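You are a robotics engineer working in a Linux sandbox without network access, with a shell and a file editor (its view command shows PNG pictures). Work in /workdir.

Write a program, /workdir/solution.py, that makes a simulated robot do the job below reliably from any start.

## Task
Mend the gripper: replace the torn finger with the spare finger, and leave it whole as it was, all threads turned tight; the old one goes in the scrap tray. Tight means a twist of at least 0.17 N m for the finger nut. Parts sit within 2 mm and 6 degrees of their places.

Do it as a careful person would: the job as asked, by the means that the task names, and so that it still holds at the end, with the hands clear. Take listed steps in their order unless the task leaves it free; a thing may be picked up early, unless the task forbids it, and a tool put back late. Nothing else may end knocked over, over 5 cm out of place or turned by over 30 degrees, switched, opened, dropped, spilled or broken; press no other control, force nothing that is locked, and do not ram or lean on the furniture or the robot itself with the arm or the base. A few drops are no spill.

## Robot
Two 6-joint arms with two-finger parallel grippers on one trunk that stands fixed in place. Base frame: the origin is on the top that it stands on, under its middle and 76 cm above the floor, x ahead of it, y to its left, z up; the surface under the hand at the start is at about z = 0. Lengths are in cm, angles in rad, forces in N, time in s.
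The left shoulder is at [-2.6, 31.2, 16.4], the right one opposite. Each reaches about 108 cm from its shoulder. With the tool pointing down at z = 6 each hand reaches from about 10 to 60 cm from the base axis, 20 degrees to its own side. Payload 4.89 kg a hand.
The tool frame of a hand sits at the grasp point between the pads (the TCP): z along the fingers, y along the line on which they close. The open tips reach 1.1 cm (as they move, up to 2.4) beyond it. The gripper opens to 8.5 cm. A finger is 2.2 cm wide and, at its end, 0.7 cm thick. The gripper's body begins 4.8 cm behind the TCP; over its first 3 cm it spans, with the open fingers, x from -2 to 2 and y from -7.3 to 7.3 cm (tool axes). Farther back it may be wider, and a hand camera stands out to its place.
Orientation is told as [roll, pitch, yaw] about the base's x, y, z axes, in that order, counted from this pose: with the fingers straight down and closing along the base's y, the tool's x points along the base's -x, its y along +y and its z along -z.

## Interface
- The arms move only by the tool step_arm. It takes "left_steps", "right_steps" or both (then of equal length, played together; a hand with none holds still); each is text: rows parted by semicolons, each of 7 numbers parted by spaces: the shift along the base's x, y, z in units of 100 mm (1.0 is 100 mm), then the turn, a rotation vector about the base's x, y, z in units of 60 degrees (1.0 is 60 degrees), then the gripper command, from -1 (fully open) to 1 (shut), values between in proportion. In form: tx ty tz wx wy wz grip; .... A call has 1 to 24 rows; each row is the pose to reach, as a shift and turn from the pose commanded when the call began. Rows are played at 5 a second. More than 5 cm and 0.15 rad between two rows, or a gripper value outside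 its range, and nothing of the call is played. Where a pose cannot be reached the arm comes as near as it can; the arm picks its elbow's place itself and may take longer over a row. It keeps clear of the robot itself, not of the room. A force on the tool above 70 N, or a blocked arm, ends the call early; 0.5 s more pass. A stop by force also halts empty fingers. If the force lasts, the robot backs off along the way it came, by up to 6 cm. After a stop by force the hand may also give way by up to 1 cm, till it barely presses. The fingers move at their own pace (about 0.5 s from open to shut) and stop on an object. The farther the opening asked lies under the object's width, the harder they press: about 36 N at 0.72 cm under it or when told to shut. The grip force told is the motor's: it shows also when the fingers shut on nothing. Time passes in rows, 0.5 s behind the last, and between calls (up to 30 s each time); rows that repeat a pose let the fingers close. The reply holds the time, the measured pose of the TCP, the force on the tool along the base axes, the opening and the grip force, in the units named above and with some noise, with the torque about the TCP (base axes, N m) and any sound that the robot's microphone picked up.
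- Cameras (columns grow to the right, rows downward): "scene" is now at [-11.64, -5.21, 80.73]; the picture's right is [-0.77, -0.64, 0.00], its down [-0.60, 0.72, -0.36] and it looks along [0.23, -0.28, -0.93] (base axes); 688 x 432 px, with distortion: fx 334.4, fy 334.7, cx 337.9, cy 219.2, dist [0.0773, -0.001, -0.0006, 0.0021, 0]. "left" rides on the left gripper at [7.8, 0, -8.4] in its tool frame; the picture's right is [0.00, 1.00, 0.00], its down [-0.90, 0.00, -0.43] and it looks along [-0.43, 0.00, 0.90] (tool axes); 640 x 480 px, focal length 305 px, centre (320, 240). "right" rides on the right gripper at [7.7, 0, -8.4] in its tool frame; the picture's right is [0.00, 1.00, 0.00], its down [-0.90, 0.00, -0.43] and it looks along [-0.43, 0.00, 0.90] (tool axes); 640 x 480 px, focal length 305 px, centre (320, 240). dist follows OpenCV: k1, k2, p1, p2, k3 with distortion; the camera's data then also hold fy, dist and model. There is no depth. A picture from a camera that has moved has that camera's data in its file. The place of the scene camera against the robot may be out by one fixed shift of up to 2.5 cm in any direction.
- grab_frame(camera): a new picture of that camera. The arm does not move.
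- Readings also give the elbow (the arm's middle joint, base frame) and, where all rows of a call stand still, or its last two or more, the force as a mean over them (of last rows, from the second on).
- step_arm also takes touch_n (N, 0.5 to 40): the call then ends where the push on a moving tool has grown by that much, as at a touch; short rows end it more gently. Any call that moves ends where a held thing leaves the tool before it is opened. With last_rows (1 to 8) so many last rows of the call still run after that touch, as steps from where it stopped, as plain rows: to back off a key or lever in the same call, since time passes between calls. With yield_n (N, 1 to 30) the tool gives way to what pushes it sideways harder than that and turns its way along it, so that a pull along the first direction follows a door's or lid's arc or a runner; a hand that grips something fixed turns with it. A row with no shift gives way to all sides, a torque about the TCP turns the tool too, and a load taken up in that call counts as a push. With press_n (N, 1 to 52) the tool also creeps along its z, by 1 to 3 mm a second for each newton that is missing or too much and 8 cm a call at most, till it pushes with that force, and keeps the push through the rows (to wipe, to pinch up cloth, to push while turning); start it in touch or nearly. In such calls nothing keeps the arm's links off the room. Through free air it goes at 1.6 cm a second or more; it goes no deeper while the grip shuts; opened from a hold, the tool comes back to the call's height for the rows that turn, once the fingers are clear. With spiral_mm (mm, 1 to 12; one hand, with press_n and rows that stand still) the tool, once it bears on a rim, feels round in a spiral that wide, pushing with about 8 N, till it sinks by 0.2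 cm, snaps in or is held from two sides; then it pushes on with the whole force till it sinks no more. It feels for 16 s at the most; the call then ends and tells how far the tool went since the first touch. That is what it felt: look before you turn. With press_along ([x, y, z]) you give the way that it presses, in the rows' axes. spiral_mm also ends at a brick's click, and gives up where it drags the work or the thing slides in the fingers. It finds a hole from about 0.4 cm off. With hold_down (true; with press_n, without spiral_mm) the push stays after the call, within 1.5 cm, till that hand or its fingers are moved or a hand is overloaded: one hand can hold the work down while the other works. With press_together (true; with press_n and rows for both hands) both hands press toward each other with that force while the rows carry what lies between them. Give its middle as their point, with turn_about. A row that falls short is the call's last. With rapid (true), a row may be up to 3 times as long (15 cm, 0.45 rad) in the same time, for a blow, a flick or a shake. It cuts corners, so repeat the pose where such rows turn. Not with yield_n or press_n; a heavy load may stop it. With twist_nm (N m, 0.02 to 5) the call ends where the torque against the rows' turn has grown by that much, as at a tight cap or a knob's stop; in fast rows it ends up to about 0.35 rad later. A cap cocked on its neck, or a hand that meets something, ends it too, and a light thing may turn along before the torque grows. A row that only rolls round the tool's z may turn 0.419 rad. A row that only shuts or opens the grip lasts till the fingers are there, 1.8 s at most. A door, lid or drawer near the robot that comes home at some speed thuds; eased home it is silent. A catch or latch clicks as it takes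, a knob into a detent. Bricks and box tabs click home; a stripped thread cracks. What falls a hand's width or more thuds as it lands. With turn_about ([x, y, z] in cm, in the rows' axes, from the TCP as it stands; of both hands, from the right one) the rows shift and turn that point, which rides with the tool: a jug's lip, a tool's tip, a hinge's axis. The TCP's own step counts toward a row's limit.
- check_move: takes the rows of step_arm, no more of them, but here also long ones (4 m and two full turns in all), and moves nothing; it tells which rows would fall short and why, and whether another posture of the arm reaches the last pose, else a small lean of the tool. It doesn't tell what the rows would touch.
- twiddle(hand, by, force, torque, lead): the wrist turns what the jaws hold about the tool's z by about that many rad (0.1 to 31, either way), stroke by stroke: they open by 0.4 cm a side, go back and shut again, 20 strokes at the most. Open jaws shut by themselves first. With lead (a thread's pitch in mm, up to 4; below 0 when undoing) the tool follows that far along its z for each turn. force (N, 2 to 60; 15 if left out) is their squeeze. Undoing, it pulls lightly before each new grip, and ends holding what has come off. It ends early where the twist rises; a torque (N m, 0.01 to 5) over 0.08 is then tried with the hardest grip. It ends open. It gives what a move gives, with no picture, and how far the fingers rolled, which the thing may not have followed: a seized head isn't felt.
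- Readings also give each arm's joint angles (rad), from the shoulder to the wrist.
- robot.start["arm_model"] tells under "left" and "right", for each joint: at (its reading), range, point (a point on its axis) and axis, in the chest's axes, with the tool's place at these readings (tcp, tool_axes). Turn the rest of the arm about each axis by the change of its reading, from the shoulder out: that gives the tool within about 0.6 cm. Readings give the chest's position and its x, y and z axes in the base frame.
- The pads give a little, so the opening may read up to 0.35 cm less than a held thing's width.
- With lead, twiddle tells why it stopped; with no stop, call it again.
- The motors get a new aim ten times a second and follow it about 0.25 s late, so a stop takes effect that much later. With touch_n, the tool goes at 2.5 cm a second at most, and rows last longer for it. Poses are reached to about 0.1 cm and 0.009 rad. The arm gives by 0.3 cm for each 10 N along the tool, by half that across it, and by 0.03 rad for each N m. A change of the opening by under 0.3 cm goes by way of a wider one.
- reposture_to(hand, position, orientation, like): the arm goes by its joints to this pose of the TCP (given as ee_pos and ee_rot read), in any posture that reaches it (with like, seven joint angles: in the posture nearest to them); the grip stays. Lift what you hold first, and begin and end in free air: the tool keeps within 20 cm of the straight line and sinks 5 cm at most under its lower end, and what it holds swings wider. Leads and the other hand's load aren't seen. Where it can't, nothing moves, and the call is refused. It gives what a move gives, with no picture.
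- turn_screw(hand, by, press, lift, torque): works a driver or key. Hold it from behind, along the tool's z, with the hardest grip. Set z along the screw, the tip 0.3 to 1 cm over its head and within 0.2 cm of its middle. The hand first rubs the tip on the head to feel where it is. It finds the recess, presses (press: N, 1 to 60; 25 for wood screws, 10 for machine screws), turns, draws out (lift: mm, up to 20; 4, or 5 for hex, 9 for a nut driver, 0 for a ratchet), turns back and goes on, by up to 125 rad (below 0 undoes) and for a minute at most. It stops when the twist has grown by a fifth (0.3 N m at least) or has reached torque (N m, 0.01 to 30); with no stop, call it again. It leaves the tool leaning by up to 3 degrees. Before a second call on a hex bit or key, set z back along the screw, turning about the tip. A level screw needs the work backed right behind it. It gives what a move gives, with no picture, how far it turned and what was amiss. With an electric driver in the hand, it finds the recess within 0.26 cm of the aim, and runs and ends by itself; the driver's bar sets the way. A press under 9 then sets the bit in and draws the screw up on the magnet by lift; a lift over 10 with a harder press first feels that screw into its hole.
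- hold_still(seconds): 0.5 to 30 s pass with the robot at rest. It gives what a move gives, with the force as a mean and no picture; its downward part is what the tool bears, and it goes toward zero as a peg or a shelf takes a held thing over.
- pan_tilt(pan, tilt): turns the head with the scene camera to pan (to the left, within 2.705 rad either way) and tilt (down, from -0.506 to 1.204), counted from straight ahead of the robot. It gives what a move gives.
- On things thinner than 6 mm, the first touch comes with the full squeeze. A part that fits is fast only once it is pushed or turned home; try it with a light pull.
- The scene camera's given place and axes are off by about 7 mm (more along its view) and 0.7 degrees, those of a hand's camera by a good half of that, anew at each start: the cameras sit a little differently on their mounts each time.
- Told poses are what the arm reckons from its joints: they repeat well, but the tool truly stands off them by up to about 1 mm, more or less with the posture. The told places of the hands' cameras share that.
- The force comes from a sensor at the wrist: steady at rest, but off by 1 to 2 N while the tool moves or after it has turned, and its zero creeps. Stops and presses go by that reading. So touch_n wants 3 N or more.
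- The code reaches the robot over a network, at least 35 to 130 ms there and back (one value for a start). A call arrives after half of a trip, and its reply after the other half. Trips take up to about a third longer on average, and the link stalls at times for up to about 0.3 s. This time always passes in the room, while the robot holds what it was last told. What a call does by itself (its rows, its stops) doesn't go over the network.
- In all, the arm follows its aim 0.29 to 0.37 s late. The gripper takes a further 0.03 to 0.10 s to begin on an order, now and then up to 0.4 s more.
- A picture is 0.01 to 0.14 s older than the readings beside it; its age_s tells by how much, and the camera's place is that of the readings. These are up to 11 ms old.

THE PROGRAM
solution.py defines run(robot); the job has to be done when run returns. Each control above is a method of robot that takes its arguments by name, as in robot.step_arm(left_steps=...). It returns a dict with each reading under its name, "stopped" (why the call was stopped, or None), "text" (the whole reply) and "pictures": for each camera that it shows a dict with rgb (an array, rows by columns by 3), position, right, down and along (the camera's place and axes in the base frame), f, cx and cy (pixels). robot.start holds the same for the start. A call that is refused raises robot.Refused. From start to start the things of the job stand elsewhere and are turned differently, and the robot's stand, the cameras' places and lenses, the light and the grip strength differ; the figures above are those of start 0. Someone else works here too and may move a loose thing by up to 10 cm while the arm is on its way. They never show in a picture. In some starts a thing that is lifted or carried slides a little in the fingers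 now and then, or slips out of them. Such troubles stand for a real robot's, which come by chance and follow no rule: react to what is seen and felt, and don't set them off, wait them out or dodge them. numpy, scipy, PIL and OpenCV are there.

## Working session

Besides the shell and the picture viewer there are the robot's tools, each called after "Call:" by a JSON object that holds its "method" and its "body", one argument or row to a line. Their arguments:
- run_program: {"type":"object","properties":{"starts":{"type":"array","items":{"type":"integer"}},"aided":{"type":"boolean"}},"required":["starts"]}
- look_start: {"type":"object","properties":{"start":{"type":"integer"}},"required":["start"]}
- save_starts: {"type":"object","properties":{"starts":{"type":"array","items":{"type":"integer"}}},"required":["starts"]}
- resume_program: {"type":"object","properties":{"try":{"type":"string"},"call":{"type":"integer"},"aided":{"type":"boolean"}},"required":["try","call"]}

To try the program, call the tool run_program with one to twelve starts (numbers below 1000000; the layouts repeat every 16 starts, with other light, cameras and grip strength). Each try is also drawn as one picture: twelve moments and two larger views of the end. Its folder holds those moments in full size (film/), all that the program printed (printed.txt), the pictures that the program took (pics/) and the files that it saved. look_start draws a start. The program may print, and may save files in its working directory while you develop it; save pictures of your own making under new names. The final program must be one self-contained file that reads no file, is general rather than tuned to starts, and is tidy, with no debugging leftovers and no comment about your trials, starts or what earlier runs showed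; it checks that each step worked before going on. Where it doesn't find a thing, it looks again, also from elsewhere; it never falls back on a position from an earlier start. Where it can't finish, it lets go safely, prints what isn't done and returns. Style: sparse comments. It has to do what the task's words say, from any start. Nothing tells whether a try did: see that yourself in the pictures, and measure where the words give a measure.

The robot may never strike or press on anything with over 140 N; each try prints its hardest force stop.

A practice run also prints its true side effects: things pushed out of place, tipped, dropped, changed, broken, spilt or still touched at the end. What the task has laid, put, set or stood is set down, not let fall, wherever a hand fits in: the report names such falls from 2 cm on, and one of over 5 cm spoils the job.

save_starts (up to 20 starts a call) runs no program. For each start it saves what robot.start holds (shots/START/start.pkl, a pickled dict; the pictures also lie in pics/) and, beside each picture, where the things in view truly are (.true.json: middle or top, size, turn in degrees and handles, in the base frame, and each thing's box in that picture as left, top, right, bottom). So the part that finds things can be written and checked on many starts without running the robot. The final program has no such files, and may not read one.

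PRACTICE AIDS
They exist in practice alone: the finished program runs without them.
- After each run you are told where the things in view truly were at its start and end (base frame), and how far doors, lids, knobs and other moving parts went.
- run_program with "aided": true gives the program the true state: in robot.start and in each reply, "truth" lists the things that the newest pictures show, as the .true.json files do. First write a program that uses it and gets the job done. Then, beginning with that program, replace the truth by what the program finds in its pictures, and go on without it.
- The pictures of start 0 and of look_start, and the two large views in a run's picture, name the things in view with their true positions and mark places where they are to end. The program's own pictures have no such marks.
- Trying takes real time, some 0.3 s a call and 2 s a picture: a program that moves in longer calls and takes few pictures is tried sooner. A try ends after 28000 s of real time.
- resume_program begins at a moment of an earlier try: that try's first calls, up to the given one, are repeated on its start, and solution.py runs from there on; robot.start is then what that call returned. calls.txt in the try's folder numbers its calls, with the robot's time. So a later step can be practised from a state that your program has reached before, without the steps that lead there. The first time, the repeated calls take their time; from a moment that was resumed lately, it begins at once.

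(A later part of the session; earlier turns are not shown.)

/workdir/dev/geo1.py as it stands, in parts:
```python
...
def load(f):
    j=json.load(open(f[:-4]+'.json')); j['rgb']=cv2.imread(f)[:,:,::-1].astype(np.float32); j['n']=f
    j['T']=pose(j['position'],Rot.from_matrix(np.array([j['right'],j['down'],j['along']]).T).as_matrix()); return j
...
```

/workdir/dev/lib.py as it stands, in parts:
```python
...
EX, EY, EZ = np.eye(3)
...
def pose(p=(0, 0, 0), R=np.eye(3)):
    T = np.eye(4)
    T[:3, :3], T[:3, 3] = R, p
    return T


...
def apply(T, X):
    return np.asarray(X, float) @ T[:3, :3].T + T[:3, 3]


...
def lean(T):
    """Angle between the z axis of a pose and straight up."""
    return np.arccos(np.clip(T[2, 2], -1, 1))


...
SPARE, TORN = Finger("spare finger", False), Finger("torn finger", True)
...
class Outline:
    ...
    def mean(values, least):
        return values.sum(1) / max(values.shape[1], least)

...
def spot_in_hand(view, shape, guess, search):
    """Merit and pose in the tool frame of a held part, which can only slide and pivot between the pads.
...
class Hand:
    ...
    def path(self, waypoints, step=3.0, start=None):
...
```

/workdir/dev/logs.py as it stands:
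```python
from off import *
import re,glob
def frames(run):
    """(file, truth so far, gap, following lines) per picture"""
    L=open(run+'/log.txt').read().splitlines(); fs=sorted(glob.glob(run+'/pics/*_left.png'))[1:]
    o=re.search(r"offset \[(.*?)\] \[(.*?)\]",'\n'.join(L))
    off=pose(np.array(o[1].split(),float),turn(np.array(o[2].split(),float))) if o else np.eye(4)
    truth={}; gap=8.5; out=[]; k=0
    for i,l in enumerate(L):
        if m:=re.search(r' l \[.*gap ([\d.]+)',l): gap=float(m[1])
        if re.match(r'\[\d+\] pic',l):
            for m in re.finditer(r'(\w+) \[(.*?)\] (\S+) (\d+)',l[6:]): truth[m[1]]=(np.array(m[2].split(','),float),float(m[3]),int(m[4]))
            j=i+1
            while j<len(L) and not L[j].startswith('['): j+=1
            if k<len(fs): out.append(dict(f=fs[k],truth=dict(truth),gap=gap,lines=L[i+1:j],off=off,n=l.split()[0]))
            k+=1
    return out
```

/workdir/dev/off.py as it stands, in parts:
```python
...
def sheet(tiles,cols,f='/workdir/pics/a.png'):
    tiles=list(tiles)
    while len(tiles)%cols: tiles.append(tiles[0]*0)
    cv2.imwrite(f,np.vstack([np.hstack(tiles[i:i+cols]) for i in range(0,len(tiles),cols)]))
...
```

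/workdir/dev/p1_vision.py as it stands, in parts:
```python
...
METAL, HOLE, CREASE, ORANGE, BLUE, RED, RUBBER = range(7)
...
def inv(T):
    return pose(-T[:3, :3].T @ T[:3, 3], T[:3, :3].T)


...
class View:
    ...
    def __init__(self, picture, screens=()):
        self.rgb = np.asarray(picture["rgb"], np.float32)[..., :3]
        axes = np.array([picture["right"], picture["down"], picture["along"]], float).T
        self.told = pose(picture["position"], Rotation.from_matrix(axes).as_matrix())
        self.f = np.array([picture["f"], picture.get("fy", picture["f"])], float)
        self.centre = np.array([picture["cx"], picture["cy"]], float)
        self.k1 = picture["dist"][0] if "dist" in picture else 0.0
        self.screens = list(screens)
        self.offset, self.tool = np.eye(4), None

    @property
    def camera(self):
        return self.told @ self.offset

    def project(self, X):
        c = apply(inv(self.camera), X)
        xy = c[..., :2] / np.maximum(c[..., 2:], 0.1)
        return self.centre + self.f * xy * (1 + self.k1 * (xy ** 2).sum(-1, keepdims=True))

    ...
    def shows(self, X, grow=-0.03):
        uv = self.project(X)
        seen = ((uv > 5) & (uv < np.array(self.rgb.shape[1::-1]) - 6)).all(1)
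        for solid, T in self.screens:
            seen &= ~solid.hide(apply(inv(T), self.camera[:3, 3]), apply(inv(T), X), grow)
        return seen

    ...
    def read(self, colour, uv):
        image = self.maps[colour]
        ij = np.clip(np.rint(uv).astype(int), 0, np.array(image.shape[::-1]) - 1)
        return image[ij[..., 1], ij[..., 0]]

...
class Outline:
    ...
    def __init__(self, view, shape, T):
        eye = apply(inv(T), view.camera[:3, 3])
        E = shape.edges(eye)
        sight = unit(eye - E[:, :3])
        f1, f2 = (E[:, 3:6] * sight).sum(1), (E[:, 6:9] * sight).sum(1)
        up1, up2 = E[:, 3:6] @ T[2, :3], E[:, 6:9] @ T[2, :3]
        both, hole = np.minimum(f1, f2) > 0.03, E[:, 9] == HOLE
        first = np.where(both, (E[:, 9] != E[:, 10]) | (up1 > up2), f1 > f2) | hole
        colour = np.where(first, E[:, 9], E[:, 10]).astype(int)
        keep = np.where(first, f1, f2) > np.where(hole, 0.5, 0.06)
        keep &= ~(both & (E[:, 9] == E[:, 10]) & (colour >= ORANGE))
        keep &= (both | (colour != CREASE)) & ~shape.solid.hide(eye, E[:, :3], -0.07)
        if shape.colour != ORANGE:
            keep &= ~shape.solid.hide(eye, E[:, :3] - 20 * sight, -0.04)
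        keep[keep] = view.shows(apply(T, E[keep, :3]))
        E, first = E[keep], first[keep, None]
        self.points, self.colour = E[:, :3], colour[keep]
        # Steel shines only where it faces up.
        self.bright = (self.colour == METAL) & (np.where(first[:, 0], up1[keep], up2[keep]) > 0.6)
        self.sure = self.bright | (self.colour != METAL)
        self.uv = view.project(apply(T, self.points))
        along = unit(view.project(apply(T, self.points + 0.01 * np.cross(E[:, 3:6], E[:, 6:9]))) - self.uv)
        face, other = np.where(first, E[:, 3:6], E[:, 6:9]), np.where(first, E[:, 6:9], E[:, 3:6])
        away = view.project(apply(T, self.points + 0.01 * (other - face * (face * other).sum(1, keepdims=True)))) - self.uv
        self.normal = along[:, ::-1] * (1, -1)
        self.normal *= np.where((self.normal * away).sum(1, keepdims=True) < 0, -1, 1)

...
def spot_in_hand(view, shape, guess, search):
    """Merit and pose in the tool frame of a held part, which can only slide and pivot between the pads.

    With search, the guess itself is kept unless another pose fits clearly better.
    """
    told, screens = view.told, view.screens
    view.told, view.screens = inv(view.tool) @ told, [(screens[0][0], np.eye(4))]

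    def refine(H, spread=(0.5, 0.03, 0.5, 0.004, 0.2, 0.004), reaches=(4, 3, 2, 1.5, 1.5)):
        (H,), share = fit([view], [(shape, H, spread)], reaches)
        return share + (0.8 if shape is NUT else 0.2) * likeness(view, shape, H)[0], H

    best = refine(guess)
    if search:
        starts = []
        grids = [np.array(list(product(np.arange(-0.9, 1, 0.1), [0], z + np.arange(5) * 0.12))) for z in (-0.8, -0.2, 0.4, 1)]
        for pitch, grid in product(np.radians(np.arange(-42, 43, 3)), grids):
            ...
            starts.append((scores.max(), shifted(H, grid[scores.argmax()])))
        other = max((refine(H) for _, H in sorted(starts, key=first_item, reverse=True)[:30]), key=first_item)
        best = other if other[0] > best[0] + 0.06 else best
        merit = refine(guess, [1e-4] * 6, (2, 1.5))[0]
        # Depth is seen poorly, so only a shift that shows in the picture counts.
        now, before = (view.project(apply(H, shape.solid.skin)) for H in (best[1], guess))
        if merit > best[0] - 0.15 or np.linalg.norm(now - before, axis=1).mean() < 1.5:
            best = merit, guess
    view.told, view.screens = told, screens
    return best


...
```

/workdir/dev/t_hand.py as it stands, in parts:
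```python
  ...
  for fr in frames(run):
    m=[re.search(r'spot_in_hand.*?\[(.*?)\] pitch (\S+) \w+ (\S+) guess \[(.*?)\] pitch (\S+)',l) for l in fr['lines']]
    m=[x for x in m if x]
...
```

```bash
cd /workdir && grep -n "spot_in_hand\|check_load" runs/022_start202/log.txt | cut -c1-190 | head -30; echo; grep -n "spot_in_hand\|check_load" runs/022_start200/log.txt | cut -c1-190 | head -40
```

```text
37:   spot_in_hand (0.0s): [-0.093 -0.012  3.501] pitch -1.6 merit 1.51 guess [0.019 0.004 3.403] pitch 0.1
43:   spot_in_hand (0.9s): [-0.093 -0.012  3.501] pitch -1.6 merit 1.38 guess [-0.093 -0.012  3.501] pitch -1.6
44:   check_load (1.0s): False in hand [0.019 0.004 3.403] pitch 0.1 -> [ 13.97  -17.097  11.567] yaw -100.2 lean 0.8
48:   spot_in_hand (0.8s): [-0.093 -0.012  3.501] pitch -1.6 merit 1.33 guess [-0.093 -0.012  3.501] pitch -1.6
49:   check_load (1.0s): False in hand [0.019 0.004 3.403] pitch 0.1 -> [  3.925 -17.049   3.537] yaw -112.4 lean 0.1
61:   spot_in_hand (0.0s): [ 4.229 -0.007  4.383] pitch 1.3 merit 0.68 guess [4.236 0.    4.375] pitch 0.1
94:   spot_in_hand (0.0s): [ 4.259 -0.007  4.459] pitch 1.8 merit 0.92 guess [ 4.278 -0.     4.453] pitch 0.1
119:   spot_in_hand (0.0s): [ 1.798 -4.393  5.041] pitch -41.6 merit 0.84 guess [ 1.959 -4.36   4.663] pitch -44.1
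123:   spot_in_hand (0.7s): [ 2.308 -4.375  4.664] pitch -65.8 merit 1.09 guess [ 1.798 -4.393  5.041] pitch -41.6
124:   check_load (0.8s): True in hand [ 2.3   -4.342  4.253] pitch -68.3 -> [  7.965 -25.544   3.49 ] yaw -89.9 lean 24.1

38:   spot_in_hand (0.0s): [-0.12   0.042  3.611] pitch -1.6 merit 1.40 guess [-0.004  0.014  3.441] pitch 0.2
44:   spot_in_hand (0.9s): [-0.12   0.042  3.611] pitch -1.6 merit 0.99 guess [-0.12   0.042  3.611] pitch -1.6
45:   check_load (1.0s): False in hand [-0.004  0.014  3.441] pitch 0.2 -> [ 13.972 -17.123  11.679] yaw -100.6 lean 0.7
68:   spot_in_hand (0.0s): [ 4.242 -0.025  4.427] pitch 1.3 merit 0.63 guess [4.274 0.    4.423] pitch 0.2
102:   spot_in_hand (0.0s): [-0.077  4.367  4.342] pitch 1.9 merit 0.73 guess [-0.011  4.36   4.414] pitch -0.1
128:   spot_in_hand (0.0s): [-0.165  4.368  4.411] pitch 2.0 merit 0.77 guess [-0.033  4.36   4.397] pitch -0.1
132:   spot_in_hand (0.7s): [-0.165  4.368  4.411] pitch 2.0 merit 0.78 guess [-0.165  4.368  4.411] pitch 2.0
133:   check_load (0.8s): False in hand [-0.033  4.36   4.397] pitch -0.1 -> [ 15.38  -28.504   3.473] yaw -179.9 lean 0.3
150:   spot_in_hand (0.0s): [4.173 0.015 4.565] pitch 2.7 merit 0.83 guess [4.287 0.    4.445] pitch 0.1
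174:   spot_in_hand (0.0s): [1.917 4.356 4.854] pitch -42.6 merit 0.57 guess [1.971 4.36  4.649] pitch -44.0
179:   spot_in_hand (0.7s): [1.917 4.356 4.854] pitch -42.6 merit 0.54 guess [1.917 4.356 4.854] pitch -42.6
180:   check_load (0.8s): False in hand [1.971 4.36  4.649] pitch -44.0 -> [ -2.449 -16.22    3.493] yaw 157.8 lean 0.2
197:   spot_in_hand (0.0s): [4.248 0.026 4.545] pitch 2.4 merit 0.85 guess [ 4.256 -0.     4.393] pitch 0.1
225:   spot_in_hand (0.0s): [-3.595  0.008  5.038] pitch -9.7 merit 0.89 guess [-3.6    0.     5.029] pitch -9.1
260:   spot_in_hand (0.0s): [-4.489 -4.383  1.694] pitch 99.8 merit 0.94 guess [-4.093 -4.36   0.88 ] pitch 108.3
264:   spot_in_hand (0.6s): [-4.489 -4.383  1.694] pitch 99.8 merit 1.09 guess [-4.489 -4.383  1.694] pitch 99.8
265:   check_load (0.7s): False in hand [-4.093 -4.36   0.88 ] pitch 108.3 -> [ 10.935 -23.045   4.408] yaw 112.5 lean 90.1
283:   spot_in_hand (0.0s): [1.896 4.381 4.663] pitch -42.2 merit 0.34 guess [1.954 4.36  4.612] pitch -44.0
313:   spot_in_hand (0.0s): [1.959 4.382 4.73 ] pitch -43.5 merit 0.27 guess [1.998 4.36  4.646] pitch -44.3
328:   spot_in_hand (0.8s): [2.405 4.372 4.773] pitch -61.5 merit 1.08 guess [1.959 4.382 4.73 ] pitch -43.5
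329:   check_load (0.9s): True in hand [2.416 4.35  4.681] pitch -62.3 -> [ 34.652 -16.895   3.199] yaw 90.1 lean 17.9
344:   spot_in_hand (0.6s): [2.309 4.341 5.241] pitch -43.4 merit 0.87 guess [2.405 4.372 4.773] pitch -61.5
345:   check_load (0.7s): True in hand [2.348 4.319 5.157] pitch -44.1 -> [ 13.492 -17.079   9.631] yaw -89.9 lean 18.0
371:   spot_in_hand (0.7s): [2.309 4.341 5.241] pitch -43.4 merit 0.81 guess [2.309 4.341 5.241] pitch -43.4
372:   check_load (0.8s): False in hand [2.348 4.319 5.157] pitch -44.1 -> [ 17.965 -35.043   3.52 ] yaw -89.9 lean 0.1
400:   spot_in_hand (0.0s): [ 4.256 -0.022  4.505] pitch 0.7 merit 0.86 guess [ 4.301 -0.     4.408] pitch -0.2
404:   spot_in_hand (0.8s): [ 4.256 -0.022  4.505] pitch 0.7 merit 0.84 guess [ 4.256 -0.022  4.505] pitch 0.7
405:   check_load (0.9s): False in hand [ 4.301 -0.     4.408] pitch -0.2 -> [ 13.872 -17.09    9.732] yaw -90.4 lean 0.3
411:   spot_in_hand (0.8s): [ 4.256 -0.022  4.505] pitch 0.7 merit 0.89 guess [ 4.256 -0.022  4.505] pitch 0.7
412:   check_load (0.9s): False in hand [ 4.301 -0.     4.408] pitch -0.2 -> [ 13.932 -17.038   7.69 ] yaw -90.4 lean 0.2
415:   spot_in_hand (0.8s): [ 4.256 -0.022  4.505] pitch 0.7 merit 0.85 guess [ 4.256 -0.022  4.505] pitch 0.7
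416:   check_load (0.9s): False in hand [ 4.301 -0.     4.408] pitch -0.2 -> [ 13.942 -17.108   6.64 ] yaw -90.4 lean 0.2
438:   spot_in_hand (0.0s): [-0.031  0.013  3.472] pitch -2.1 merit 1.21 guess [-0.026  0.005  3.364] pitch -0.1
442:   spot_in_hand (0.7s): [-0.031  0.013  3.472] pitch -2.1 merit 1.19 guess [-0.031  0.013  3.472] pitch -2.1
443:   check_load (0.8s): False in hand [-0.026  0.005  3.364] pitch -0.1 -> [ 13.959 -17.084   9.786] yaw -90.5 lean 0.2
470:   spot_in_hand (0.0s): [-0.133  0.044  3.584] pitch -3.0 merit 1.39 guess [-0.007  0.015  3.404] pitch -0.2
```

```bash
cd /workdir/dev && cat > /tmp/a.py <<'E'
from logs import *
tiles=[]
for run,ns in (('../runs/022_start202',('[87]','[93]')),('../runs/022_start200',None)):
  for fr in frames(run):
    if abs(fr['gap']-1.33)<.15:
        m=[re.search(r'spot_in_hand.*?\[(.*?)\] pitch (\S+) \w+ (\S+) guess \[(.*?)\] pitch (\S+)',l) for l in fr['lines']]; m=[x for x in m if x]
        if not m: continue
        v=load(fr['f'],round(fr['gap'],1),fr['off'])
        im=np.ascontiguousarray(v.rgb[130:430,170:470,::-1].astype(np.uint8)); cv2.putText(im,run[-3:]+fr['n']+' '+m[0][3],(3,14),0,.5,(0,255,0),1); tiles.append(im)
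sheet(tiles[:15],5)
E
PYTHONPATH=. python3 /tmp/a.py
```

```text
Traceback (most recent call last):
  File "/tmp/a.py", line 1, in <module>
    from logs import *
  File "/workdir/dev/logs.py", line 1, in <module>
    from off import *
  File "/workdir/dev/off.py", line 2, in <module>
    from p1_vision import *
  File "/workdir/dev/p1_vision.py", line 9, in <module>
    import cv2
ModuleNotFoundError: No module named 'cv2'
```

View /workdir/pics/a.png

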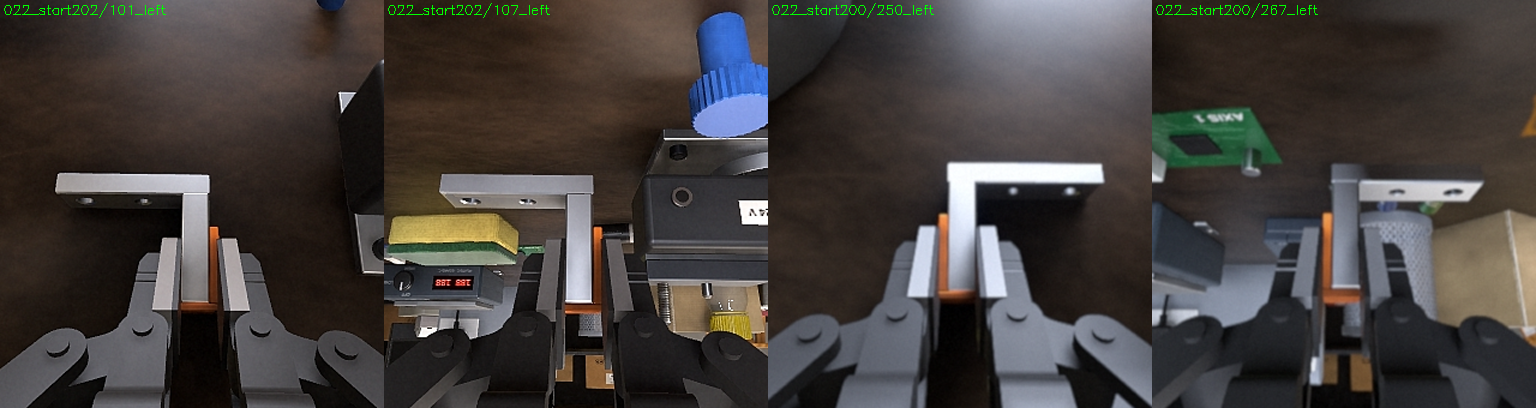

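```bash
cd /workdir && for r in runs/01[5-9]* runs/02[01]*; do grep -B1 "check_load.*True" $r/log.txt | grep spot_in_hand | sed "s|^|${r#runs/} |" | cut -c1-150; done | head -50; for r in runs/01[5-9]* runs/02[01]*; do n=$(grep -c "^!! [a-z_]*: Slipped" $r/log.txt); [ $n -gt 0 ] && echo $r $n; done
```

```text
015_start0    spot_in_hand (0.0s): [-0.212  0.048  3.731] pitch -2.7 share 0.87 guess [-0.128  0.009  3.64 ] pitch -2.0
015_start0    spot_in_hand (0.0s): [-0.065  0.026  3.628] pitch -4.7 share 0.82 guess [-0.212  0.048  3.731] pitch -2.7
015_start0    spot_in_hand (0.0s): [-0.049  0.017  3.566] pitch -2.9 share 0.88 guess [-0.065  0.026  3.628] pitch -4.7
015_start0    spot_in_hand (0.1s): [4.254 0.015 4.523] pitch -1.3 share 0.56 guess [4.175 0.007 4.569] pitch 0.4
015_start0    spot_in_hand (0.1s): [4.268 0.028 4.422] pitch 0.6 share 0.69 guess [4.254 0.015 4.523] pitch -1.3
015_start0    spot_in_hand (0.1s): [4.254 0.014 4.462] pitch -0.0 share 0.61 guess [4.268 0.028 4.422] pitch 0.6
015_start0    spot_in_hand (0.0s): [-0.192  0.018  3.761] pitch -1.0 share 0.89 guess [-0.024 -0.004  3.607] pitch -2.3
015_start12    spot_in_hand (0.0s): [-0.189 -0.029  3.745] pitch -4.1 share 0.82 guess [-0.133 -0.008  3.571] pitch -2.6
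015_start12    spot_in_hand (0.0s): [-0.07  -0.035  3.574] pitch -2.8 share 0.77 guess [-0.189 -0.029  3.745] pitch -4.1
015_start12    spot_in_hand (0.0s): [-3.415 -0.033  5.412] pitch -12.9 share 0.82 guess [-3.615 -0.026  5.159] pitch -10.3
015_start2    spot_in_hand (0.0s): [-0.208  0.012  3.66 ] pitch -1.7 share 0.77 guess [-0.166  0.007  3.587] pitch -2.2
015_start2    spot_in_hand (0.0s): [-0.147  0.024  3.599] pitch -1.4 share 0.77 guess [-0.166  0.007  3.587] pitch -2.2
015_start2    spot_in_hand (0.0s): [-0.057 -4.362  4.408] pitch -0.2 share 0.79 guess [-0.018 -4.352  4.358] pitch -0.3
015_start2    spot_in_hand (0.0s): [4.185 0.012 4.437] pitch 1.1 share 0.74 guess [4.187 0.008 4.411] pitch 1.3
015_start2    spot_in_hand (0.0s): [4.182 0.007 4.438] pitch 1.2 share 0.77 guess [4.187 0.008 4.411] pitch 1.3
015_start2    spot_in_hand (0.0s): [4.195 0.01  4.413] pitch 1.0 share 0.82 guess [4.187 0.008 4.411] pitch 1.3
015_start2    spot_in_hand (0.0s): [-2.722 -0.007  1.974] pitch 79.3 share 0.83 guess [-2.697 -0.007  1.99 ] pitch 78.6
015_start2    spot_in_hand (0.0s): [-1.75  -0.026  4.361] pitch 39.1 share 1.00 guess [-1.788 -0.017  4.122] pitch 40.3
015_start2    spot_in_hand (0.0s): [-0.126  0.008  3.56 ] pitch -1.1 share 0.94 guess [-0.023 -0.016  3.465] pitch -1.5
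015_start4    spot_in_hand (0.0s): [-0.266  0.051  3.7  ] pitch -0.7 share 0.71 guess [-0.097  0.045  3.727] pitch -2.2
015_start4    spot_in_hand (0.0s): [-0.224  0.043  3.711] pitch -1.8 share 0.73 guess [-0.266  0.051  3.7  ] pitch -0.7
015_start4    spot_in_hand (0.0s): [ 4.308 -0.003  4.536] pitch -2.0 share 0.56 guess [4.191 0.022 4.593] pitch 0.6
015_start4    spot_in_hand (0.0s): [ 4.638 -0.007  3.931] pitch -7.9 share 0.69 guess [ 4.308 -0.003  4.536] pitch -2.0
015_start4    spot_in_hand (0.0s): [ 4.688 -0.022  3.865] pitch -7.6 share 0.66 guess [ 4.638 -0.007  3.931] pitch -7.9
015_start4    spot_in_hand (0.0s): [ 4.701 -0.005  4.197] pitch -9.6 share 0.72 guess [ 4.638 -0.007  3.931] pitch -7.9
015_start4    spot_in_hand (0.0s): [ 4.725 -0.014  4.148] pitch -9.5 share 0.79 guess [ 4.701 -0.005  4.197] pitch -9.6
015_start4    spot_in_hand (0.0s): [4.711 0.005 4.164] pitch -9.6 share 0.77 guess [ 4.701 -0.005  4.197] pitch -9.6
015_start4    spot_in_hand (0.0s): [4.726 0.001 4.138] pitch -9.6 share 0.85 guess [ 4.701 -0.005  4.197] pitch -9.6
015_start7    spot_in_hand (0.0s): [-0.156  0.002  3.617] pitch -2.9 share 0.98 guess [-0.096 -0.002  3.561] pitch -1.9
015_start7    spot_in_hand (0.0s): [-0.12   0.016  3.58 ] pitch -3.0 share 0.88 guess [-0.156  0.002  3.617] pitch -2.9
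015_start7    spot_in_hand (0.1s): [0.074 4.325 4.799] pitch 1.2 share 0.82 guess [0.056 4.342 4.315] pitch 1.3
015_start7    spot_in_hand (0.0s): [ 4.279 -0.019  4.439] pitch 1.3 share 0.79 guess [ 4.281 -0.021  4.435] pitch 1.3
016_start12    spot_in_hand (0.6s): [-0.181 -0.038  3.874] pitch -2.9 merit 1.55 guess [-0.168 -0.018  3.547] pitch -2.4
016_start4    spot_in_hand (0.6s): [-1.15   0.019  2.995] pitch 29.3 merit 1.29 guess [-0.139  0.023  3.723] pitch -2.4
016_start4    spot_in_hand (0.7s): [4.144 0.002 4.787] pitch 4.3 merit 0.90 guess [4.2   0.008 4.596] pitch 1.0
016_start4    spot_in_hand (0.7s): [ 4.15  -0.001  4.662] pitch 4.1 merit 0.94 guess [ 4.276 -0.001  4.356] pitch 1.0
016_start5    spot_in_hand (0.7s): [-3.349 -0.009  7.355] pitch -13.4 merit 1.10 guess [-4.914 -0.01   3.667] pitch 9.2
016_start7    spot_in_hand (0.6s): [-2.614  4.304  5.366] pitch 41.6 merit 0.62 guess [-0.006  4.34   4.339] pitch 1.1
016_start7    spot_in_hand (0.7s): [ 4.225 -0.015  4.685] pitch 3.5 merit 0.89 guess [ 4.319 -0.018  4.405] pitch 0.7
016_start7    spot_in_hand (0.5s): [-1.97  -0.027  4.28 ] pitch 43.0 merit 1.64 guess [-2.208 -0.023  3.727] pitch 53.2
020_start105    spot_in_hand (0.6s): [-0.138  0.032  3.544] pitch -0.1 merit 1.46 guess [-0.107  0.035  3.429] pitch -2.2
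020_start105    spot_in_hand (0.8s): [4.208 0.02  4.669] pitch 4.0 merit 0.86 guess [4.328 0.02  4.388] pitch 1.0
020_start105    spot_in_hand (0.7s): [1.801 0.049 4.304] pitch -48.0 merit 1.66 guess [1.94  0.039 3.9  ] pitch -41.8
020_start105    spot_in_hand (0.7s): [0.977 0.028 4.266] pitch -0.4 merit 1.72 guess [-0.007  0.01   3.409] pitch -1.4
020_start106    spot_in_hand (0.6s): [-0.228  0.017  3.632] pitch -1.9 merit 1.53 guess [-0.018  0.006  3.524] pitch -2.4
020_start107    spot_in_hand (0.6s): [-0.293  0.     3.657] pitch -2.0 merit 1.53 guess [-0.142 -0.006  3.62 ] pitch -2.2
020_start109    spot_in_hand (0.8s): [4.353 0.024 4.363] pitch 1.9 merit 0.83 guess [4.243 0.012 4.577] pitch 0.6
020_start110    spot_in_hand (0.7s): [-0.103  0.015  3.915] pitch -2.3 merit 1.54 guess [-0.047  0.017  3.598] pitch -1.4
020_start110    spot_in_hand (0.8s): [4.205 0.01  4.663] pitch 3.2 merit 0.89 guess [4.309 0.004 4.374] pitch 0.9
020_start112    spot_in_hand (0.7s): [ 4.405 -0.01   4.435] pitch 1.6 merit 0.85 guess [4.376 0.016 4.381] pitch -1.8
runs/016_start7 16
runs/020_start105 7
```

```bash
cd /workdir/dev && cat > t_hand3.py <<'E'
from logs import *
import glob
def hd(H): return f"{H[:3,3].round(2)} p {np.degrees(np.arctan2(H[0,2],-H[2,2])):.1f}"
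def build(p,a,shape,gap):
    z=np.array([np.sin(a),0,-np.cos(a)])
    if abs(gap-1.33)<.15: x=np.sign(p[1])*EY; return pose(p,np.c_[x,np.cross(z,x),z])
    C=[pose(p,np.c_[np.cross(s*EY,z),s*EY,z]) for s in (1,-1)]
    return min(C,key=lambda H:min(np.linalg.norm(apply(H,q)-.7*EZ) for q,_,w in shape.grips if abs(w-gap)<.2))
for run in sys.argv[1:]:
  ref=None
  for fr in frames(run):
    m=[re.search(r'spot_in_hand.*?\[(.*?)\] pitch (\S+) \w+ (\S+) guess \[(.*?)\] pitch (\S+)',l) for l in fr['lines']]
    m=[x for x in m if x]
    if not m: continue
    m=m[0]; p=np.array(m[4].split(),float); a=np.radians(float(m[5])); later=any('check_load' in l for l in fr['lines'])
    if fr['gap']>2: continue
    v=load(fr['f'],round(fr['gap'],1),fr['off'])
    name=min(('spare','torn','nut'),key=lambda n:np.linalg.norm(fr['truth'][n][0]-v.tool[:3,3]) if n in fr['truth'] else 99)
    if name=='nut': continue
    shape=SPARE if name=='spare' else TORN
    if not later: square=abs(fr['gap']-1.8)<.1 and p[0]>3.9 and abs(a)<.1
    if square and 'ALL' not in __import__('os').environ: continue
    g=ref if later else build(p,a,shape,fr['gap'])
    s,H=spot_in_hand(v,shape,g,later); T=v.tool@H; tr=fr['truth'][name]; ref=H
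    print(run[-12:],fr['n'],name,fr['gap'],'CHECK' if later else 'grip ','same' if H is g else hd(H),f'{s:.2f} err',(apply(T,shape.middle)-tr[0]).round(2),f'lean {np.degrees(lean(T)):.0f}/{tr[2]}')
E
export OMP_NUM_THREADS=1; python3 t_hand3.py ../runs/016* ../runs/020* ../runs/022* 2>&1 | grep -B1 CHECK | grep -v '^--'
```

```text
/016_start12 [76] spare 1.81 grip  [-3.75 -0.02  5.08] p -9.4 0.70 err [0.04 0.02 0.05] lean 1/0
/016_start12 [81] spare 1.81 CHECK same 0.87 err [ 0.06  0.   -0.01] lean 1/0
s/016_start5 [74] spare 1.8 grip  [-4.94 -0.01  3.66] p 9.3 1.02 err [ 0.13  0.1  -0.13] lean 0/0
s/016_start5 [79] spare 1.8 CHECK [-3.37 -0.01  7.35] p -13.3 1.10 err [ 0.05  0.07 -0.11] lean 23/23
s/016_start6 [70] spare 1.27 grip  [-0.03  4.37  4.3 ] p 1.9 0.60 err [ 0.02 -0.05  0.19] lean 2/0
s/016_start6 [75] spare 1.27 CHECK same 0.61 err [-0.05 -0.    0.15] lean 2/0
s/016_start7 [97] spare 1.32 grip  [0.01 4.34 4.28] p 1.5 0.76 err [-0.09  0.11  0.19] lean 1/0
s/016_start7 [102] spare 1.32 CHECK [-2.63  4.31  5.38] p 41.6 0.62 err [-0.06 -0.74  0.73] lean 42/15
s/016_start7 [119] spare 1.27 grip  [1.93 4.37 4.89] p -56.5 0.58 err [-0.   -0.02 -0.02] lean 94/90
s/016_start7 [132] spare 1.27 CHECK same 0.46 err [0.   0.02 0.02] lean 3/0
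020_start104 [71] spare 1.32 grip  [-0.21  4.38  4.45] p 1.8 0.78 err [ 0.08 -0.01  0.03] lean 2/0
020_start104 [76] spare 1.32 CHECK [1.52 4.37 3.81] p -36.6 0.94 err [ 0.05 -0.18  0.17] lean 37/0
020_start105 [86] spare 1.27 grip  [ 3.67 -4.35  2.07] p -89.3 1.07 err [ 0.05 -0.1  -0.04] lean 89/90
020_start105 [115] spare 1.27 CHECK same 0.94 err [-0.09 -0.01 -0.01] lean 89/90
020_start107 [87] spare 1.27 grip  [-0.08  4.39  4.47] p 0.8 0.82 err [-0.07 -0.08 -0.09] lean 1/0
020_start107 [92] spare 1.27 CHECK same 0.81 err [-0.04 -0.12 -0.07] lean 1/0
020_start109 [72] spare 1.82 grip  [-5.02 -0.01  3.75] p 9.5 1.05 err [-0.15  0.16 -0.05] lean 0/0
020_start109 [77] spare 1.82 CHECK same 1.05 err [-0.1   0.15 -0.08] lean 0/0
020_start114 [106] spare 1.32 grip  [-0.09 -4.38  4.41] p 1.5 0.81 err [ 0.04 -0.07 -0.01] lean 2/0
020_start114 [111] spare 1.32 CHECK same 0.81 err [ 0.03 -0.05 -0.07] lean 1/0
022_start200 [90] spare 1.27 grip  [-0.18  4.37  4.41] p 2.1 0.77 err [-0.    0.06  0.03] lean 2/0
022_start200 [95] spare 1.27 CHECK same 0.78 err [ 0.03  0.04 -0.02] lean 2/0
022_start200 [122] spare 1.27 grip  [1.89 4.35 4.84] p -41.7 0.76 err [ 0.    0.04 -0.04] lean 88/90
022_start200 [128] spare 1.27 CHECK same 0.93 err [0.   0.08 0.03] lean 2/0
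022_start200 [184] spare 1.27 grip  [-4.52 -4.38  1.72] p 99.8 0.94 err [-0.01 -0.2  -0.51] lean 81/90
022_start200 [193] spare 1.27 CHECK same 1.09 err [-0.2  -0.06 -0.56] lean 81/90
022_start200 [227] spare 1.27 grip  [1.8  4.38 5.12] p -44.7 0.87 err [-0.12  0.02 -0.42] lean 91/90
022_start200 [244] spare 1.27 CHECK [2.13 4.36 5.34] p -61.3 1.08 err [ 0.93 -0.07 -0.54] lean 17/3
022_start200 [252] spare 1.27 CHECK [0.74 4.38 7.09] p -41.6 0.83 err [-2.31 -0.02  0.48] lean 20/18
022_start200 [285] spare 1.27 CHECK same 0.39 err [-2.34 -0.07 -0.24] lean 3/0
022_start201 [86] spare 1.27 grip  [3.62 4.37 2.17] p -89.2 0.73 err [-0.04 -0.05 -0.1 ] lean 89/90
022_start201 [99] spare 1.27 CHECK [3.32 4.33 2.72] p -84.9 1.08 err [-0.14 -0.29 -0.52] lean 85/90
022_start201 [113] spare 1.27 grip  [1.84 4.38 4.89] p -44.0 0.71 err [ 0.07  0.09 -0.22] lean 90/90
022_start201 [118] spare 1.27 CHECK [2.22 4.37 4.74] p -64.6 1.09 err [ 0.65 -0.29 -0.4 ] lean 20/0
022_start201 [124] spare 1.27 CHECK [1.5  4.35 5.65] p -43.4 0.63 err [-1.05  0.04  0.11] lean 27/26
022_start201 [128] spare 1.27 CHECK [1.85 4.33 4.81] p -42.2 0.94 err [-0.1   0.04 -0.05] lean 28/26
022_start201 [132] spare 1.27 CHECK same 0.94 err [-0.03  0.11 -0.02] lean 28/26
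022_start201 [136] spare 1.27 CHECK same 0.93 err [-0.06  0.12  0.03] lean 28/26
022_start201 [140] spare 1.27 CHECK same 0.94 err [-0.04  0.1   0.06] lean 28/26
022_start201 [144] spare 1.27 CHECK same 0.94 err [-0.07  0.11 -0.01] lean 29/27
022_start201 [148] spare 1.27 CHECK same 0.94 err [-0.07  0.1  -0.02] lean 29/27
022_start201 [152] spare 1.27 CHECK same 0.94 err [-0.06  0.08 -0.02] lean 29/27
022_start201 [156] spare 1.27 CHECK same 0.94 err [-0.05  0.09  0.08] lean 28/27
022_start201 [160] spare 1.27 CHECK same 0.94 err [-0.04  0.07  0.07] lean 28/27
022_start201 [164] spare 1.27 CHECK same 0.93 err [-0.04  0.07  0.04] lean 28/27
022_start201 [168] spare 1.27 CHECK same 0.94 err [-0.01  0.09  0.05] lean 28/26
022_start201 [172] spare 1.27 CHECK same 0.94 err [0.06 0.06 0.1 ] lean 28/26
022_start201 [176] spare 1.27 CHECK same 0.94 err [-0.02  0.02  0.06] lean 28/26
022_start201 [180] spare 1.27 CHECK same 0.94 err [-0.03  0.03  0.06] lean 28/26
022_start201 [184] spare 1.27 CHECK same 0.94 err [-0.04 -0.01  0.04] lean 28/26
022_start201 [188] spare 1.27 CHECK same 0.94 err [-0.04 -0.02  0.07] lean 28/26
022_start201 [192] spare 1.27 CHECK same 0.94 err [-0.09  0.    0.07] lean 28/26
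022_start201 [196] spare 1.27 CHECK same 0.94 err [-0.07 -0.02  0.04] lean 28/26
022_start201 [200] spare 1.27 CHECK same 0.94 err [-0.06 -0.03  0.05] lean 28/26
022_start201 [204] spare 1.27 CHECK same 0.94 err [-0.05 -0.04  0.03] lean 28/26
022_start201 [208] spare 1.27 CHECK same 0.94 err [-0.13 -0.03  0.06] lean 28/26
022_start202 [87] spare 1.33 grip  [ 1.78 -4.4   5.07] p -41.3 0.82 err [-0.09  0.   -0.29] lean 87/90
022_start202 [93] spare 1.33 CHECK [ 2.28 -4.39  4.67] p -63.0 1.09 err [ 0.55 -0.05 -0.29] lean 19/0
022_start203 [107] spare 1.33 grip  [3.68 4.34 2.04] p -88.7 0.93 err [ 0.08 -0.01  0.06] lean 89/90
022_start203 [128] spare 1.33 CHECK same 0.96 err [-0.   -0.02  0.08] lean 89/90
022_start203 [142] spare 1.33 grip  [2.   4.37 4.64] p -46.1 0.96 err [-0.05 -0.02  0.02] lean 92/90
022_start203 [171] spare 1.27 CHECK [2.27 4.38 4.8 ] p -65.6 1.08 err [ 0.55  0.47 -0.44] lean 21/0
022_start204 [98] spare 1.8 grip  [-3.6  -0.01  5.11] p -11.0 1.00 err [-0.04 -0.05 -0.03] lean 2/0
022_start204 [103] spare 1.8 CHECK same 0.86 err [-0.01 -0.02  0.01] lean 2/0
```

```bash
cd /workdir/dev && cp p1_vision.py p1_vision.bak22 && cp p2_arm.py p2_arm.bak22 && cp p3_job.py p3_job.bak22 && python3 - <<'E'
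s=open('p1_vision.py').read()
s=s.replace("""        self.sure = self.bright | (self.colour != METAL)
""","""        self.sure = self.bright | (self.colour != METAL) | view.close_up
""")
s=s.replace("""        self.offset, self.tool = np.eye(4), None
""","""        self.offset, self.tool, self.close_up = np.eye(4), None, False
""")
open('p1_vision.py','w').write(s)
s=open('t_hand3.py').read()
s=s.replace("    g=ref if later","    v.close_up='CU' in __import__('os').environ\n    g=ref if later")
open('t_hand3.py','w').write(s)
E
export OMP_NUM_THREADS=1; (CU=1 python3 t_hand3.py ../runs/016* ../runs/020* ../runs/022* 2>&1 | grep -B1 CHECK | grep -v '^--' | grep -v "start201 \[1[4-9]\|start201 \[2" ) > /tmp/cu.txt; cat /tmp/cu.txt | cut -c4-
```

```text
6_start12 [76] spare 1.81 grip  [-3.75 -0.02  5.1 ] p -9.5 0.79 err [0.03 0.03 0.04] lean 1/0
6_start12 [81] spare 1.81 CHECK same 0.88 err [ 0.05  0.   -0.03] lean 1/0
16_start5 [74] spare 1.8 grip  [-4.92 -0.01  3.65] p 9.2 1.02 err [ 0.12  0.09 -0.11] lean 0/0
16_start5 [79] spare 1.8 CHECK [-3.34 -0.01  7.41] p -14.0 1.07 err [ 0.04  0.06 -0.15] lean 23/23
16_start6 [70] spare 1.27 grip  [0.   4.37 4.31] p 1.5 0.62 err [ 0.03 -0.07  0.18] lean 1/0
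16_start6 [75] spare 1.27 CHECK same 0.68 err [-0.05 -0.02  0.14] lean 1/0
16_start7 [97] spare 1.32 grip  [-0.01  4.35  4.36] p 1.0 0.64 err [-0.08  0.07  0.11] lean 1/0
16_start7 [102] spare 1.32 CHECK [-2.49  4.31  5.22] p 39.6 0.54 err [-0.09 -0.68  0.94] lean 39/15
16_start7 [119] spare 1.27 grip  [1.92 4.35 4.88] p -55.1 0.81 err [-0.02 -0.04  0.05] lean 92/90
16_start7 [132] spare 1.27 CHECK [2.11 4.36 4.94] p -69.7 0.96 err [-0.19 -0.41 -0.25] lean 16/0
_start104 [71] spare 1.32 grip  [-0.19  4.37  4.48] p 1.3 0.73 err [ 0.08 -0.01 -0.  ] lean 1/0
_start104 [76] spare 1.32 CHECK same 0.80 err [ 0.04  0.02 -0.03] lean 1/0
_start105 [86] spare 1.27 grip  [ 3.65 -4.34  2.09] p -89.1 0.94 err [ 0.07 -0.11 -0.06] lean 89/90
_start105 [115] spare 1.27 CHECK [ 3.52 -4.34  2.39] p -89.8 0.88 err [-0.23 -0.03 -0.35] lean 90/90
_start107 [87] spare 1.27 grip  [-0.09  4.39  4.47] p 0.7 0.84 err [-0.08 -0.08 -0.1 ] lean 1/0
_start107 [92] spare 1.27 CHECK same 0.82 err [-0.05 -0.13 -0.08] lean 1/0
_start109 [72] spare 1.82 grip  [-5.03 -0.01  3.76] p 9.5 0.96 err [-0.16  0.16 -0.05] lean 0/0
_start109 [77] spare 1.82 CHECK same 0.95 err [-0.1   0.15 -0.09] lean 0/0
_start114 [106] spare 1.32 grip  [-0.05 -4.37  4.39] p 1.4 0.86 err [ 0.01 -0.08  0.02] lean 2/0
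_start114 [111] spare 1.32 CHECK same 0.84 err [-0.   -0.04 -0.05] lean 1/0
_start200 [90] spare 1.27 grip  [-0.06  4.36  4.41] p 1.0 0.59 err [ 0.   -0.02  0.04] lean 1/0
_start200 [95] spare 1.27 CHECK same 0.66 err [ 0.04 -0.03 -0.01] lean 1/0
_start200 [122] spare 1.27 grip  [1.93 4.36 4.84] p -43.5 0.72 err [-0.01  0.02 -0.09] lean 90/90
_start200 [128] spare 1.27 CHECK same 0.48 err [0.02 0.13 0.01] lean 1/0
_start200 [184] spare 1.27 grip  [-4.12 -4.36  1.04] p 101.2 0.79 err [-0.   -0.03  0.2 ] lean 83/90
_start200 [193] spare 1.27 CHECK same 0.91 err [-0.04 -0.02  0.15] lean 83/90
_start200 [227] spare 1.27 grip  [1.96 4.35 4.7 ] p -43.5 0.58 err [0.07 0.04 0.03] lean 89/90
_start200 [244] spare 1.27 CHECK same 0.57 err [-0.14 -0.07  0.14] lean 1/3
_start200 [252] spare 1.27 CHECK [2.3  4.35 5.21] p -43.4 0.89 err [ 0.01  0.03 -0.01] lean 19/18
_start200 [285] spare 1.27 CHECK same 0.85 err [ 0.01 -0.03  0.01] lean 1/0
_start201 [86] spare 1.27 grip  [3.62 4.37 2.17] p -89.1 0.92 err [-0.04 -0.05 -0.1 ] lean 89/90
_start201 [99] spare 1.27 CHECK same 0.82 err [ 0.01 -0.04 -0.14] lean 89/90
_start201 [113] spare 1.27 grip  [1.86 4.37 4.84] p -43.9 0.87 err [ 0.06  0.07 -0.16] lean 90/90
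_start201 [118] spare 1.27 CHECK same 0.68 err [ 0.16 -0.09 -0.07] lean 0/0
_start201 [124] spare 1.27 CHECK same 0.60 err [-0.18  0.01  0.05] lean 27/26
_start201 [128] spare 1.27 CHECK same 0.67 err [-0.18  0.01 -0.03] lean 27/26
_start201 [132] spare 1.27 CHECK same 0.66 err [-0.11  0.07 -0.01] lean 27/26
_start201 [136] spare 1.27 CHECK same 0.63 err [-0.14  0.08  0.04] lean 27/26
_start202 [87] spare 1.33 grip  [ 1.82 -4.39  5.02] p -42.3 0.84 err [-0.08  0.   -0.28] lean 88/90
_start202 [93] spare 1.33 CHECK [ 1.93 -4.41  4.76] p -45.3 1.01 err [ 0.14 -0.09  0.02] lean 1/0
_start203 [107] spare 1.33 grip  [3.69 4.33 2.03] p -88.8 0.81 err [ 0.09 -0.01  0.07] lean 89/90
_start203 [128] spare 1.33 CHECK same 0.81 err [ 0.01 -0.01  0.09] lean 89/90
_start203 [142] spare 1.33 grip  [2.05 4.33 4.54] p -46.0 0.99 err [-0.07  0.03  0.12] lean 92/90
_start203 [171] spare 1.27 CHECK same 0.90 err [-0.01 -0.16  0.07] lean 2/0
_start204 [98] spare 1.8 grip  [-3.62 -0.02  5.07] p -10.6 1.03 err [-0.03 -0.05 -0.  ] lean 1/0
_start204 [103] spare 1.8 CHECK same 0.85 err [-0.01 -0.02  0.03] lean 1/0
```

```bash
cd /workdir/dev && export OMP_NUM_THREADS=1; (ALL=1 python3 t_hand3.py ../runs/016* ../runs/020* ../runs/022_start20[0347] > /tmp/a0.txt 2>&1 &  ALL=1 CU=1 python3 t_hand3.py ../runs/016* ../runs/020* ../runs/022_start20[0347] > /tmp/a1.txt 2>&1; wait); python3 - <<'E'
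import re,numpy as np
A,B=open('/tmp/a0.txt').read().splitlines(),open('/tmp/a1.txt').read().splitlines()
def P(l):
    m=re.search(r'err \[(.*?)\] lean (\d+)/(\d+)',l); return np.array(m[1].split(),float)
rows=[];e0=[];e1=[]
for a,b in zip(A,B):
    if ' 1.8' not in a and ' 1.7' not in a: continue
    if 'grip' in a: ga,gb=P(a),P(b); continue
    e0.append(P(a)); e1.append(P(b))
    if ('same' not in a) or ('same' not in b):
        print(a[4:]); print('      ',b[b.index('CHECK'):])
print(len(e0),np.abs(e0).mean(0),np.abs(e1).mean(0))
E
```

```text
6_start4 [92] spare 1.79 CHECK [4.14 0.   4.79] p 4.3 0.90 err [-0.04  0.11  0.01] lean 4/3
       CHECK [4.12 0.   4.81] p 4.3 0.85 err [-0.03  0.12 -0.  ] lean 4/3
6_start4 [154] spare 1.79 CHECK [ 4.15 -0.    4.66] p 4.1 0.95 err [-0.01  0.11 -0.09] lean 4/3
       CHECK [ 4.14 -0.    4.67] p 4.2 0.91 err [ 0.    0.12 -0.09] lean 4/3
6_start5 [79] spare 1.8 CHECK [-3.37 -0.01  7.35] p -13.3 1.10 err [ 0.05  0.07 -0.11] lean 23/23
       CHECK [-3.34 -0.01  7.41] p -14.0 1.07 err [ 0.04  0.06 -0.15] lean 23/23
6_start7 [163] spare 1.8 CHECK [4.22 0.   4.7 ] p 3.6 0.91 err [-0.06  0.04  0.05] lean 3/3
       CHECK [4.21 0.01 4.73] p 3.3 0.86 err [-0.07  0.07  0.01] lean 3/3
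start105 [170] spare 1.81 CHECK [ 4.19 -0.    4.67] p 4.1 0.86 err [ 0.02 -0.02  0.11] lean 4/3
       CHECK [4.17 0.02 4.84] p -0.1 0.89 err [-0.    0.19 -0.21] lean 0/3
start106 [72] spare 1.79 CHECK same 0.73 err [-0.04  0.02  0.01] lean 1/0
       CHECK [4.27 0.01 4.57] p -5.3 0.88 err [-0.06  0.22 -0.32] lean 5/0
start109 [115] spare 1.82 CHECK [4.35 0.   4.24] p 4.9 0.76 err [ 0.1  -0.2   0.37] lean 4/2
       CHECK same 0.57 err [ 0.08 -0.05  0.07] lean 0/2
start109 [119] spare 1.82 CHECK [ 4.36 -0.02  4.36] p -0.4 0.81 err [0.13 0.08 0.08] lean 2/3
       CHECK same 0.51 err [0.08 0.01 0.09] lean 0/3
start110 [75] spare 1.79 CHECK [ 4.19 -0.01  4.65] p 3.3 0.89 err [-0.01  0.07 -0.02] lean 4/3
       CHECK [4.19 0.   4.68] p 2.9 0.90 err [-0.02  0.09 -0.07] lean 3/3
start112 [74] spare 1.81 CHECK [ 4.44 -0.01  4.33] p 2.4 0.91 err [ 0.06 -0.18  0.14] lean 2/0
       CHECK [4.34 0.   4.48] p 1.2 0.76 err [ 0.05 -0.03 -0.04] lean 1/0
start113 [74] spare 1.8 CHECK [ 4.17 -0.02  4.65] p 4.0 0.90 err [-0.03  0.01 -0.  ] lean 4/3
       CHECK [ 4.16 -0.02  4.67] p 3.8 0.85 err [-0.03  0.03 -0.03] lean 4/3
start204 [120] spare 1.8 CHECK [ 4.29 -0.01  4.55] p 1.1 0.86 err [0.01 0.03 0.06] lean 1/0
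       CHECK same 0.70 err [0.01 0.04 0.2 ] lean 1/0
start204 [156] spare 1.8 CHECK same 0.88 err [ 0.04 -0.02  0.06] lean 3/4
       CHECK [4.3  0.   4.55] p 1.7 0.90 err [ 0.02 -0.06  0.08] lean 3/4
93 [0.04053763 0.05903226 0.10225806] [0.03591398 0.0688172  0.1255914 ]
```

```bash
cd /workdir/dev && python3 - <<'E'
s=open('p1_vision.py').read()
s=s.replace("view.close_up","view.trust_steel").replace("self.close_up","self.trust_steel")
s=s.replace("""    view.told, view.screens = inv(view.tool) @ told, [(screens[0][0], np.eye(4))]
""","""    view.told, view.screens = inv(view.tool) @ told, [(screens[0][0], np.eye(4))]
    view.trust_steel = abs(guess[1, 1]) < 0.5    # seen from its side, a finger shows little else
""")
s=s.replace("""    view.told, view.screens = told, screens
""","""    view.told, view.screens, view.trust_steel = told, screens, False
""")
open('p1_vision.py','w').write(s)
E
cat > /tmp/a.py <<'E'
import sys; sys.path.insert(0,'/workdir/dev')
from logs import *
tiles=[]
for run,name,cond in (('205','spare',lambda t:20<t[2]<80),('201','torn',lambda t:t[2]>20 and t[0][2]<6),('207','torn',lambda t:t[2]>20 and t[0][2]<6),('206','spare',lambda t:t[2]>20)):
  k=0; seen=[]
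  for fr in frames('../runs/022_start'+run):
    t=fr['truth'].get(name)
    if t is None or not cond(t): continue
    v=load(fr['f'],round(fr['gap'],1),fr['off']); uv=v.project(t[0]); d=np.linalg.norm(v.camera[:3,3]-t[0])
    if not v.shows(t[0][None])[0] or d>36 or any(np.linalg.norm(v.camera[:3,3]-c)<4 for c in seen): continue
    seen.append(v.camera[:3,3]); S=305*6/d; z=125/S
    im=cv2.warpAffine(v.rgb[:,:,::-1].astype(np.uint8),np.array([[z,0,125-z*uv[0]],[0,z,125-z*uv[1]]]),(250,250),flags=cv2.INTER_CUBIC)
    cv2.putText(im,f"{run}{fr['n']} {t[2]}",(3,14),0,.5,(0,255,0),1); print(run,fr['n'],t,round(d))
    tiles.append(im); k+=1
    if k==5: break
  while k<5: tiles.append(np.zeros((250,250,3),np.uint8)); k+=1
sheet(tiles,5)
E
python3 /tmp/a.py
```

```text
205 [84] (array([  8.2, -14.5,   3.5]), 152.0, 55) 21
205 [87] (array([  8.2, -14.5,   3.5]), 152.0, 55) 30
205 [90] (array([  8.2, -14.5,   3.5]), 152.0, 55) 21
205 [93] (array([  8.2, -14.5,   3.5]), 152.0, 55) 21
205 [96] (array([  8.2, -14.5,   3.5]), 152.0, 55) 29
201 [56] (array([17.4,  6.6,  0.9]), -174.0, 142) 24
207 [59] (array([13.1, 13.4,  0.9]), 87.0, 135) 24
207 [65] (array([13.1, 13.4,  0.9]), 87.0, 135) 23
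207 [68] (array([13.1, 13.4,  0.9]), 87.0, 135) 22
207 [84] (array([13.1, 13.4,  0.9]), 87.0, 135) 32
207 [97] (array([13.1, 13.4,  0.9]), 87.0, 135) 34
206 [95] (array([ 13.4, -23.4,   0.9]), -23.0, 90) 24
206 [99] (array([ 13.4, -23.4,   0.9]), -23.0, 90) 22
```

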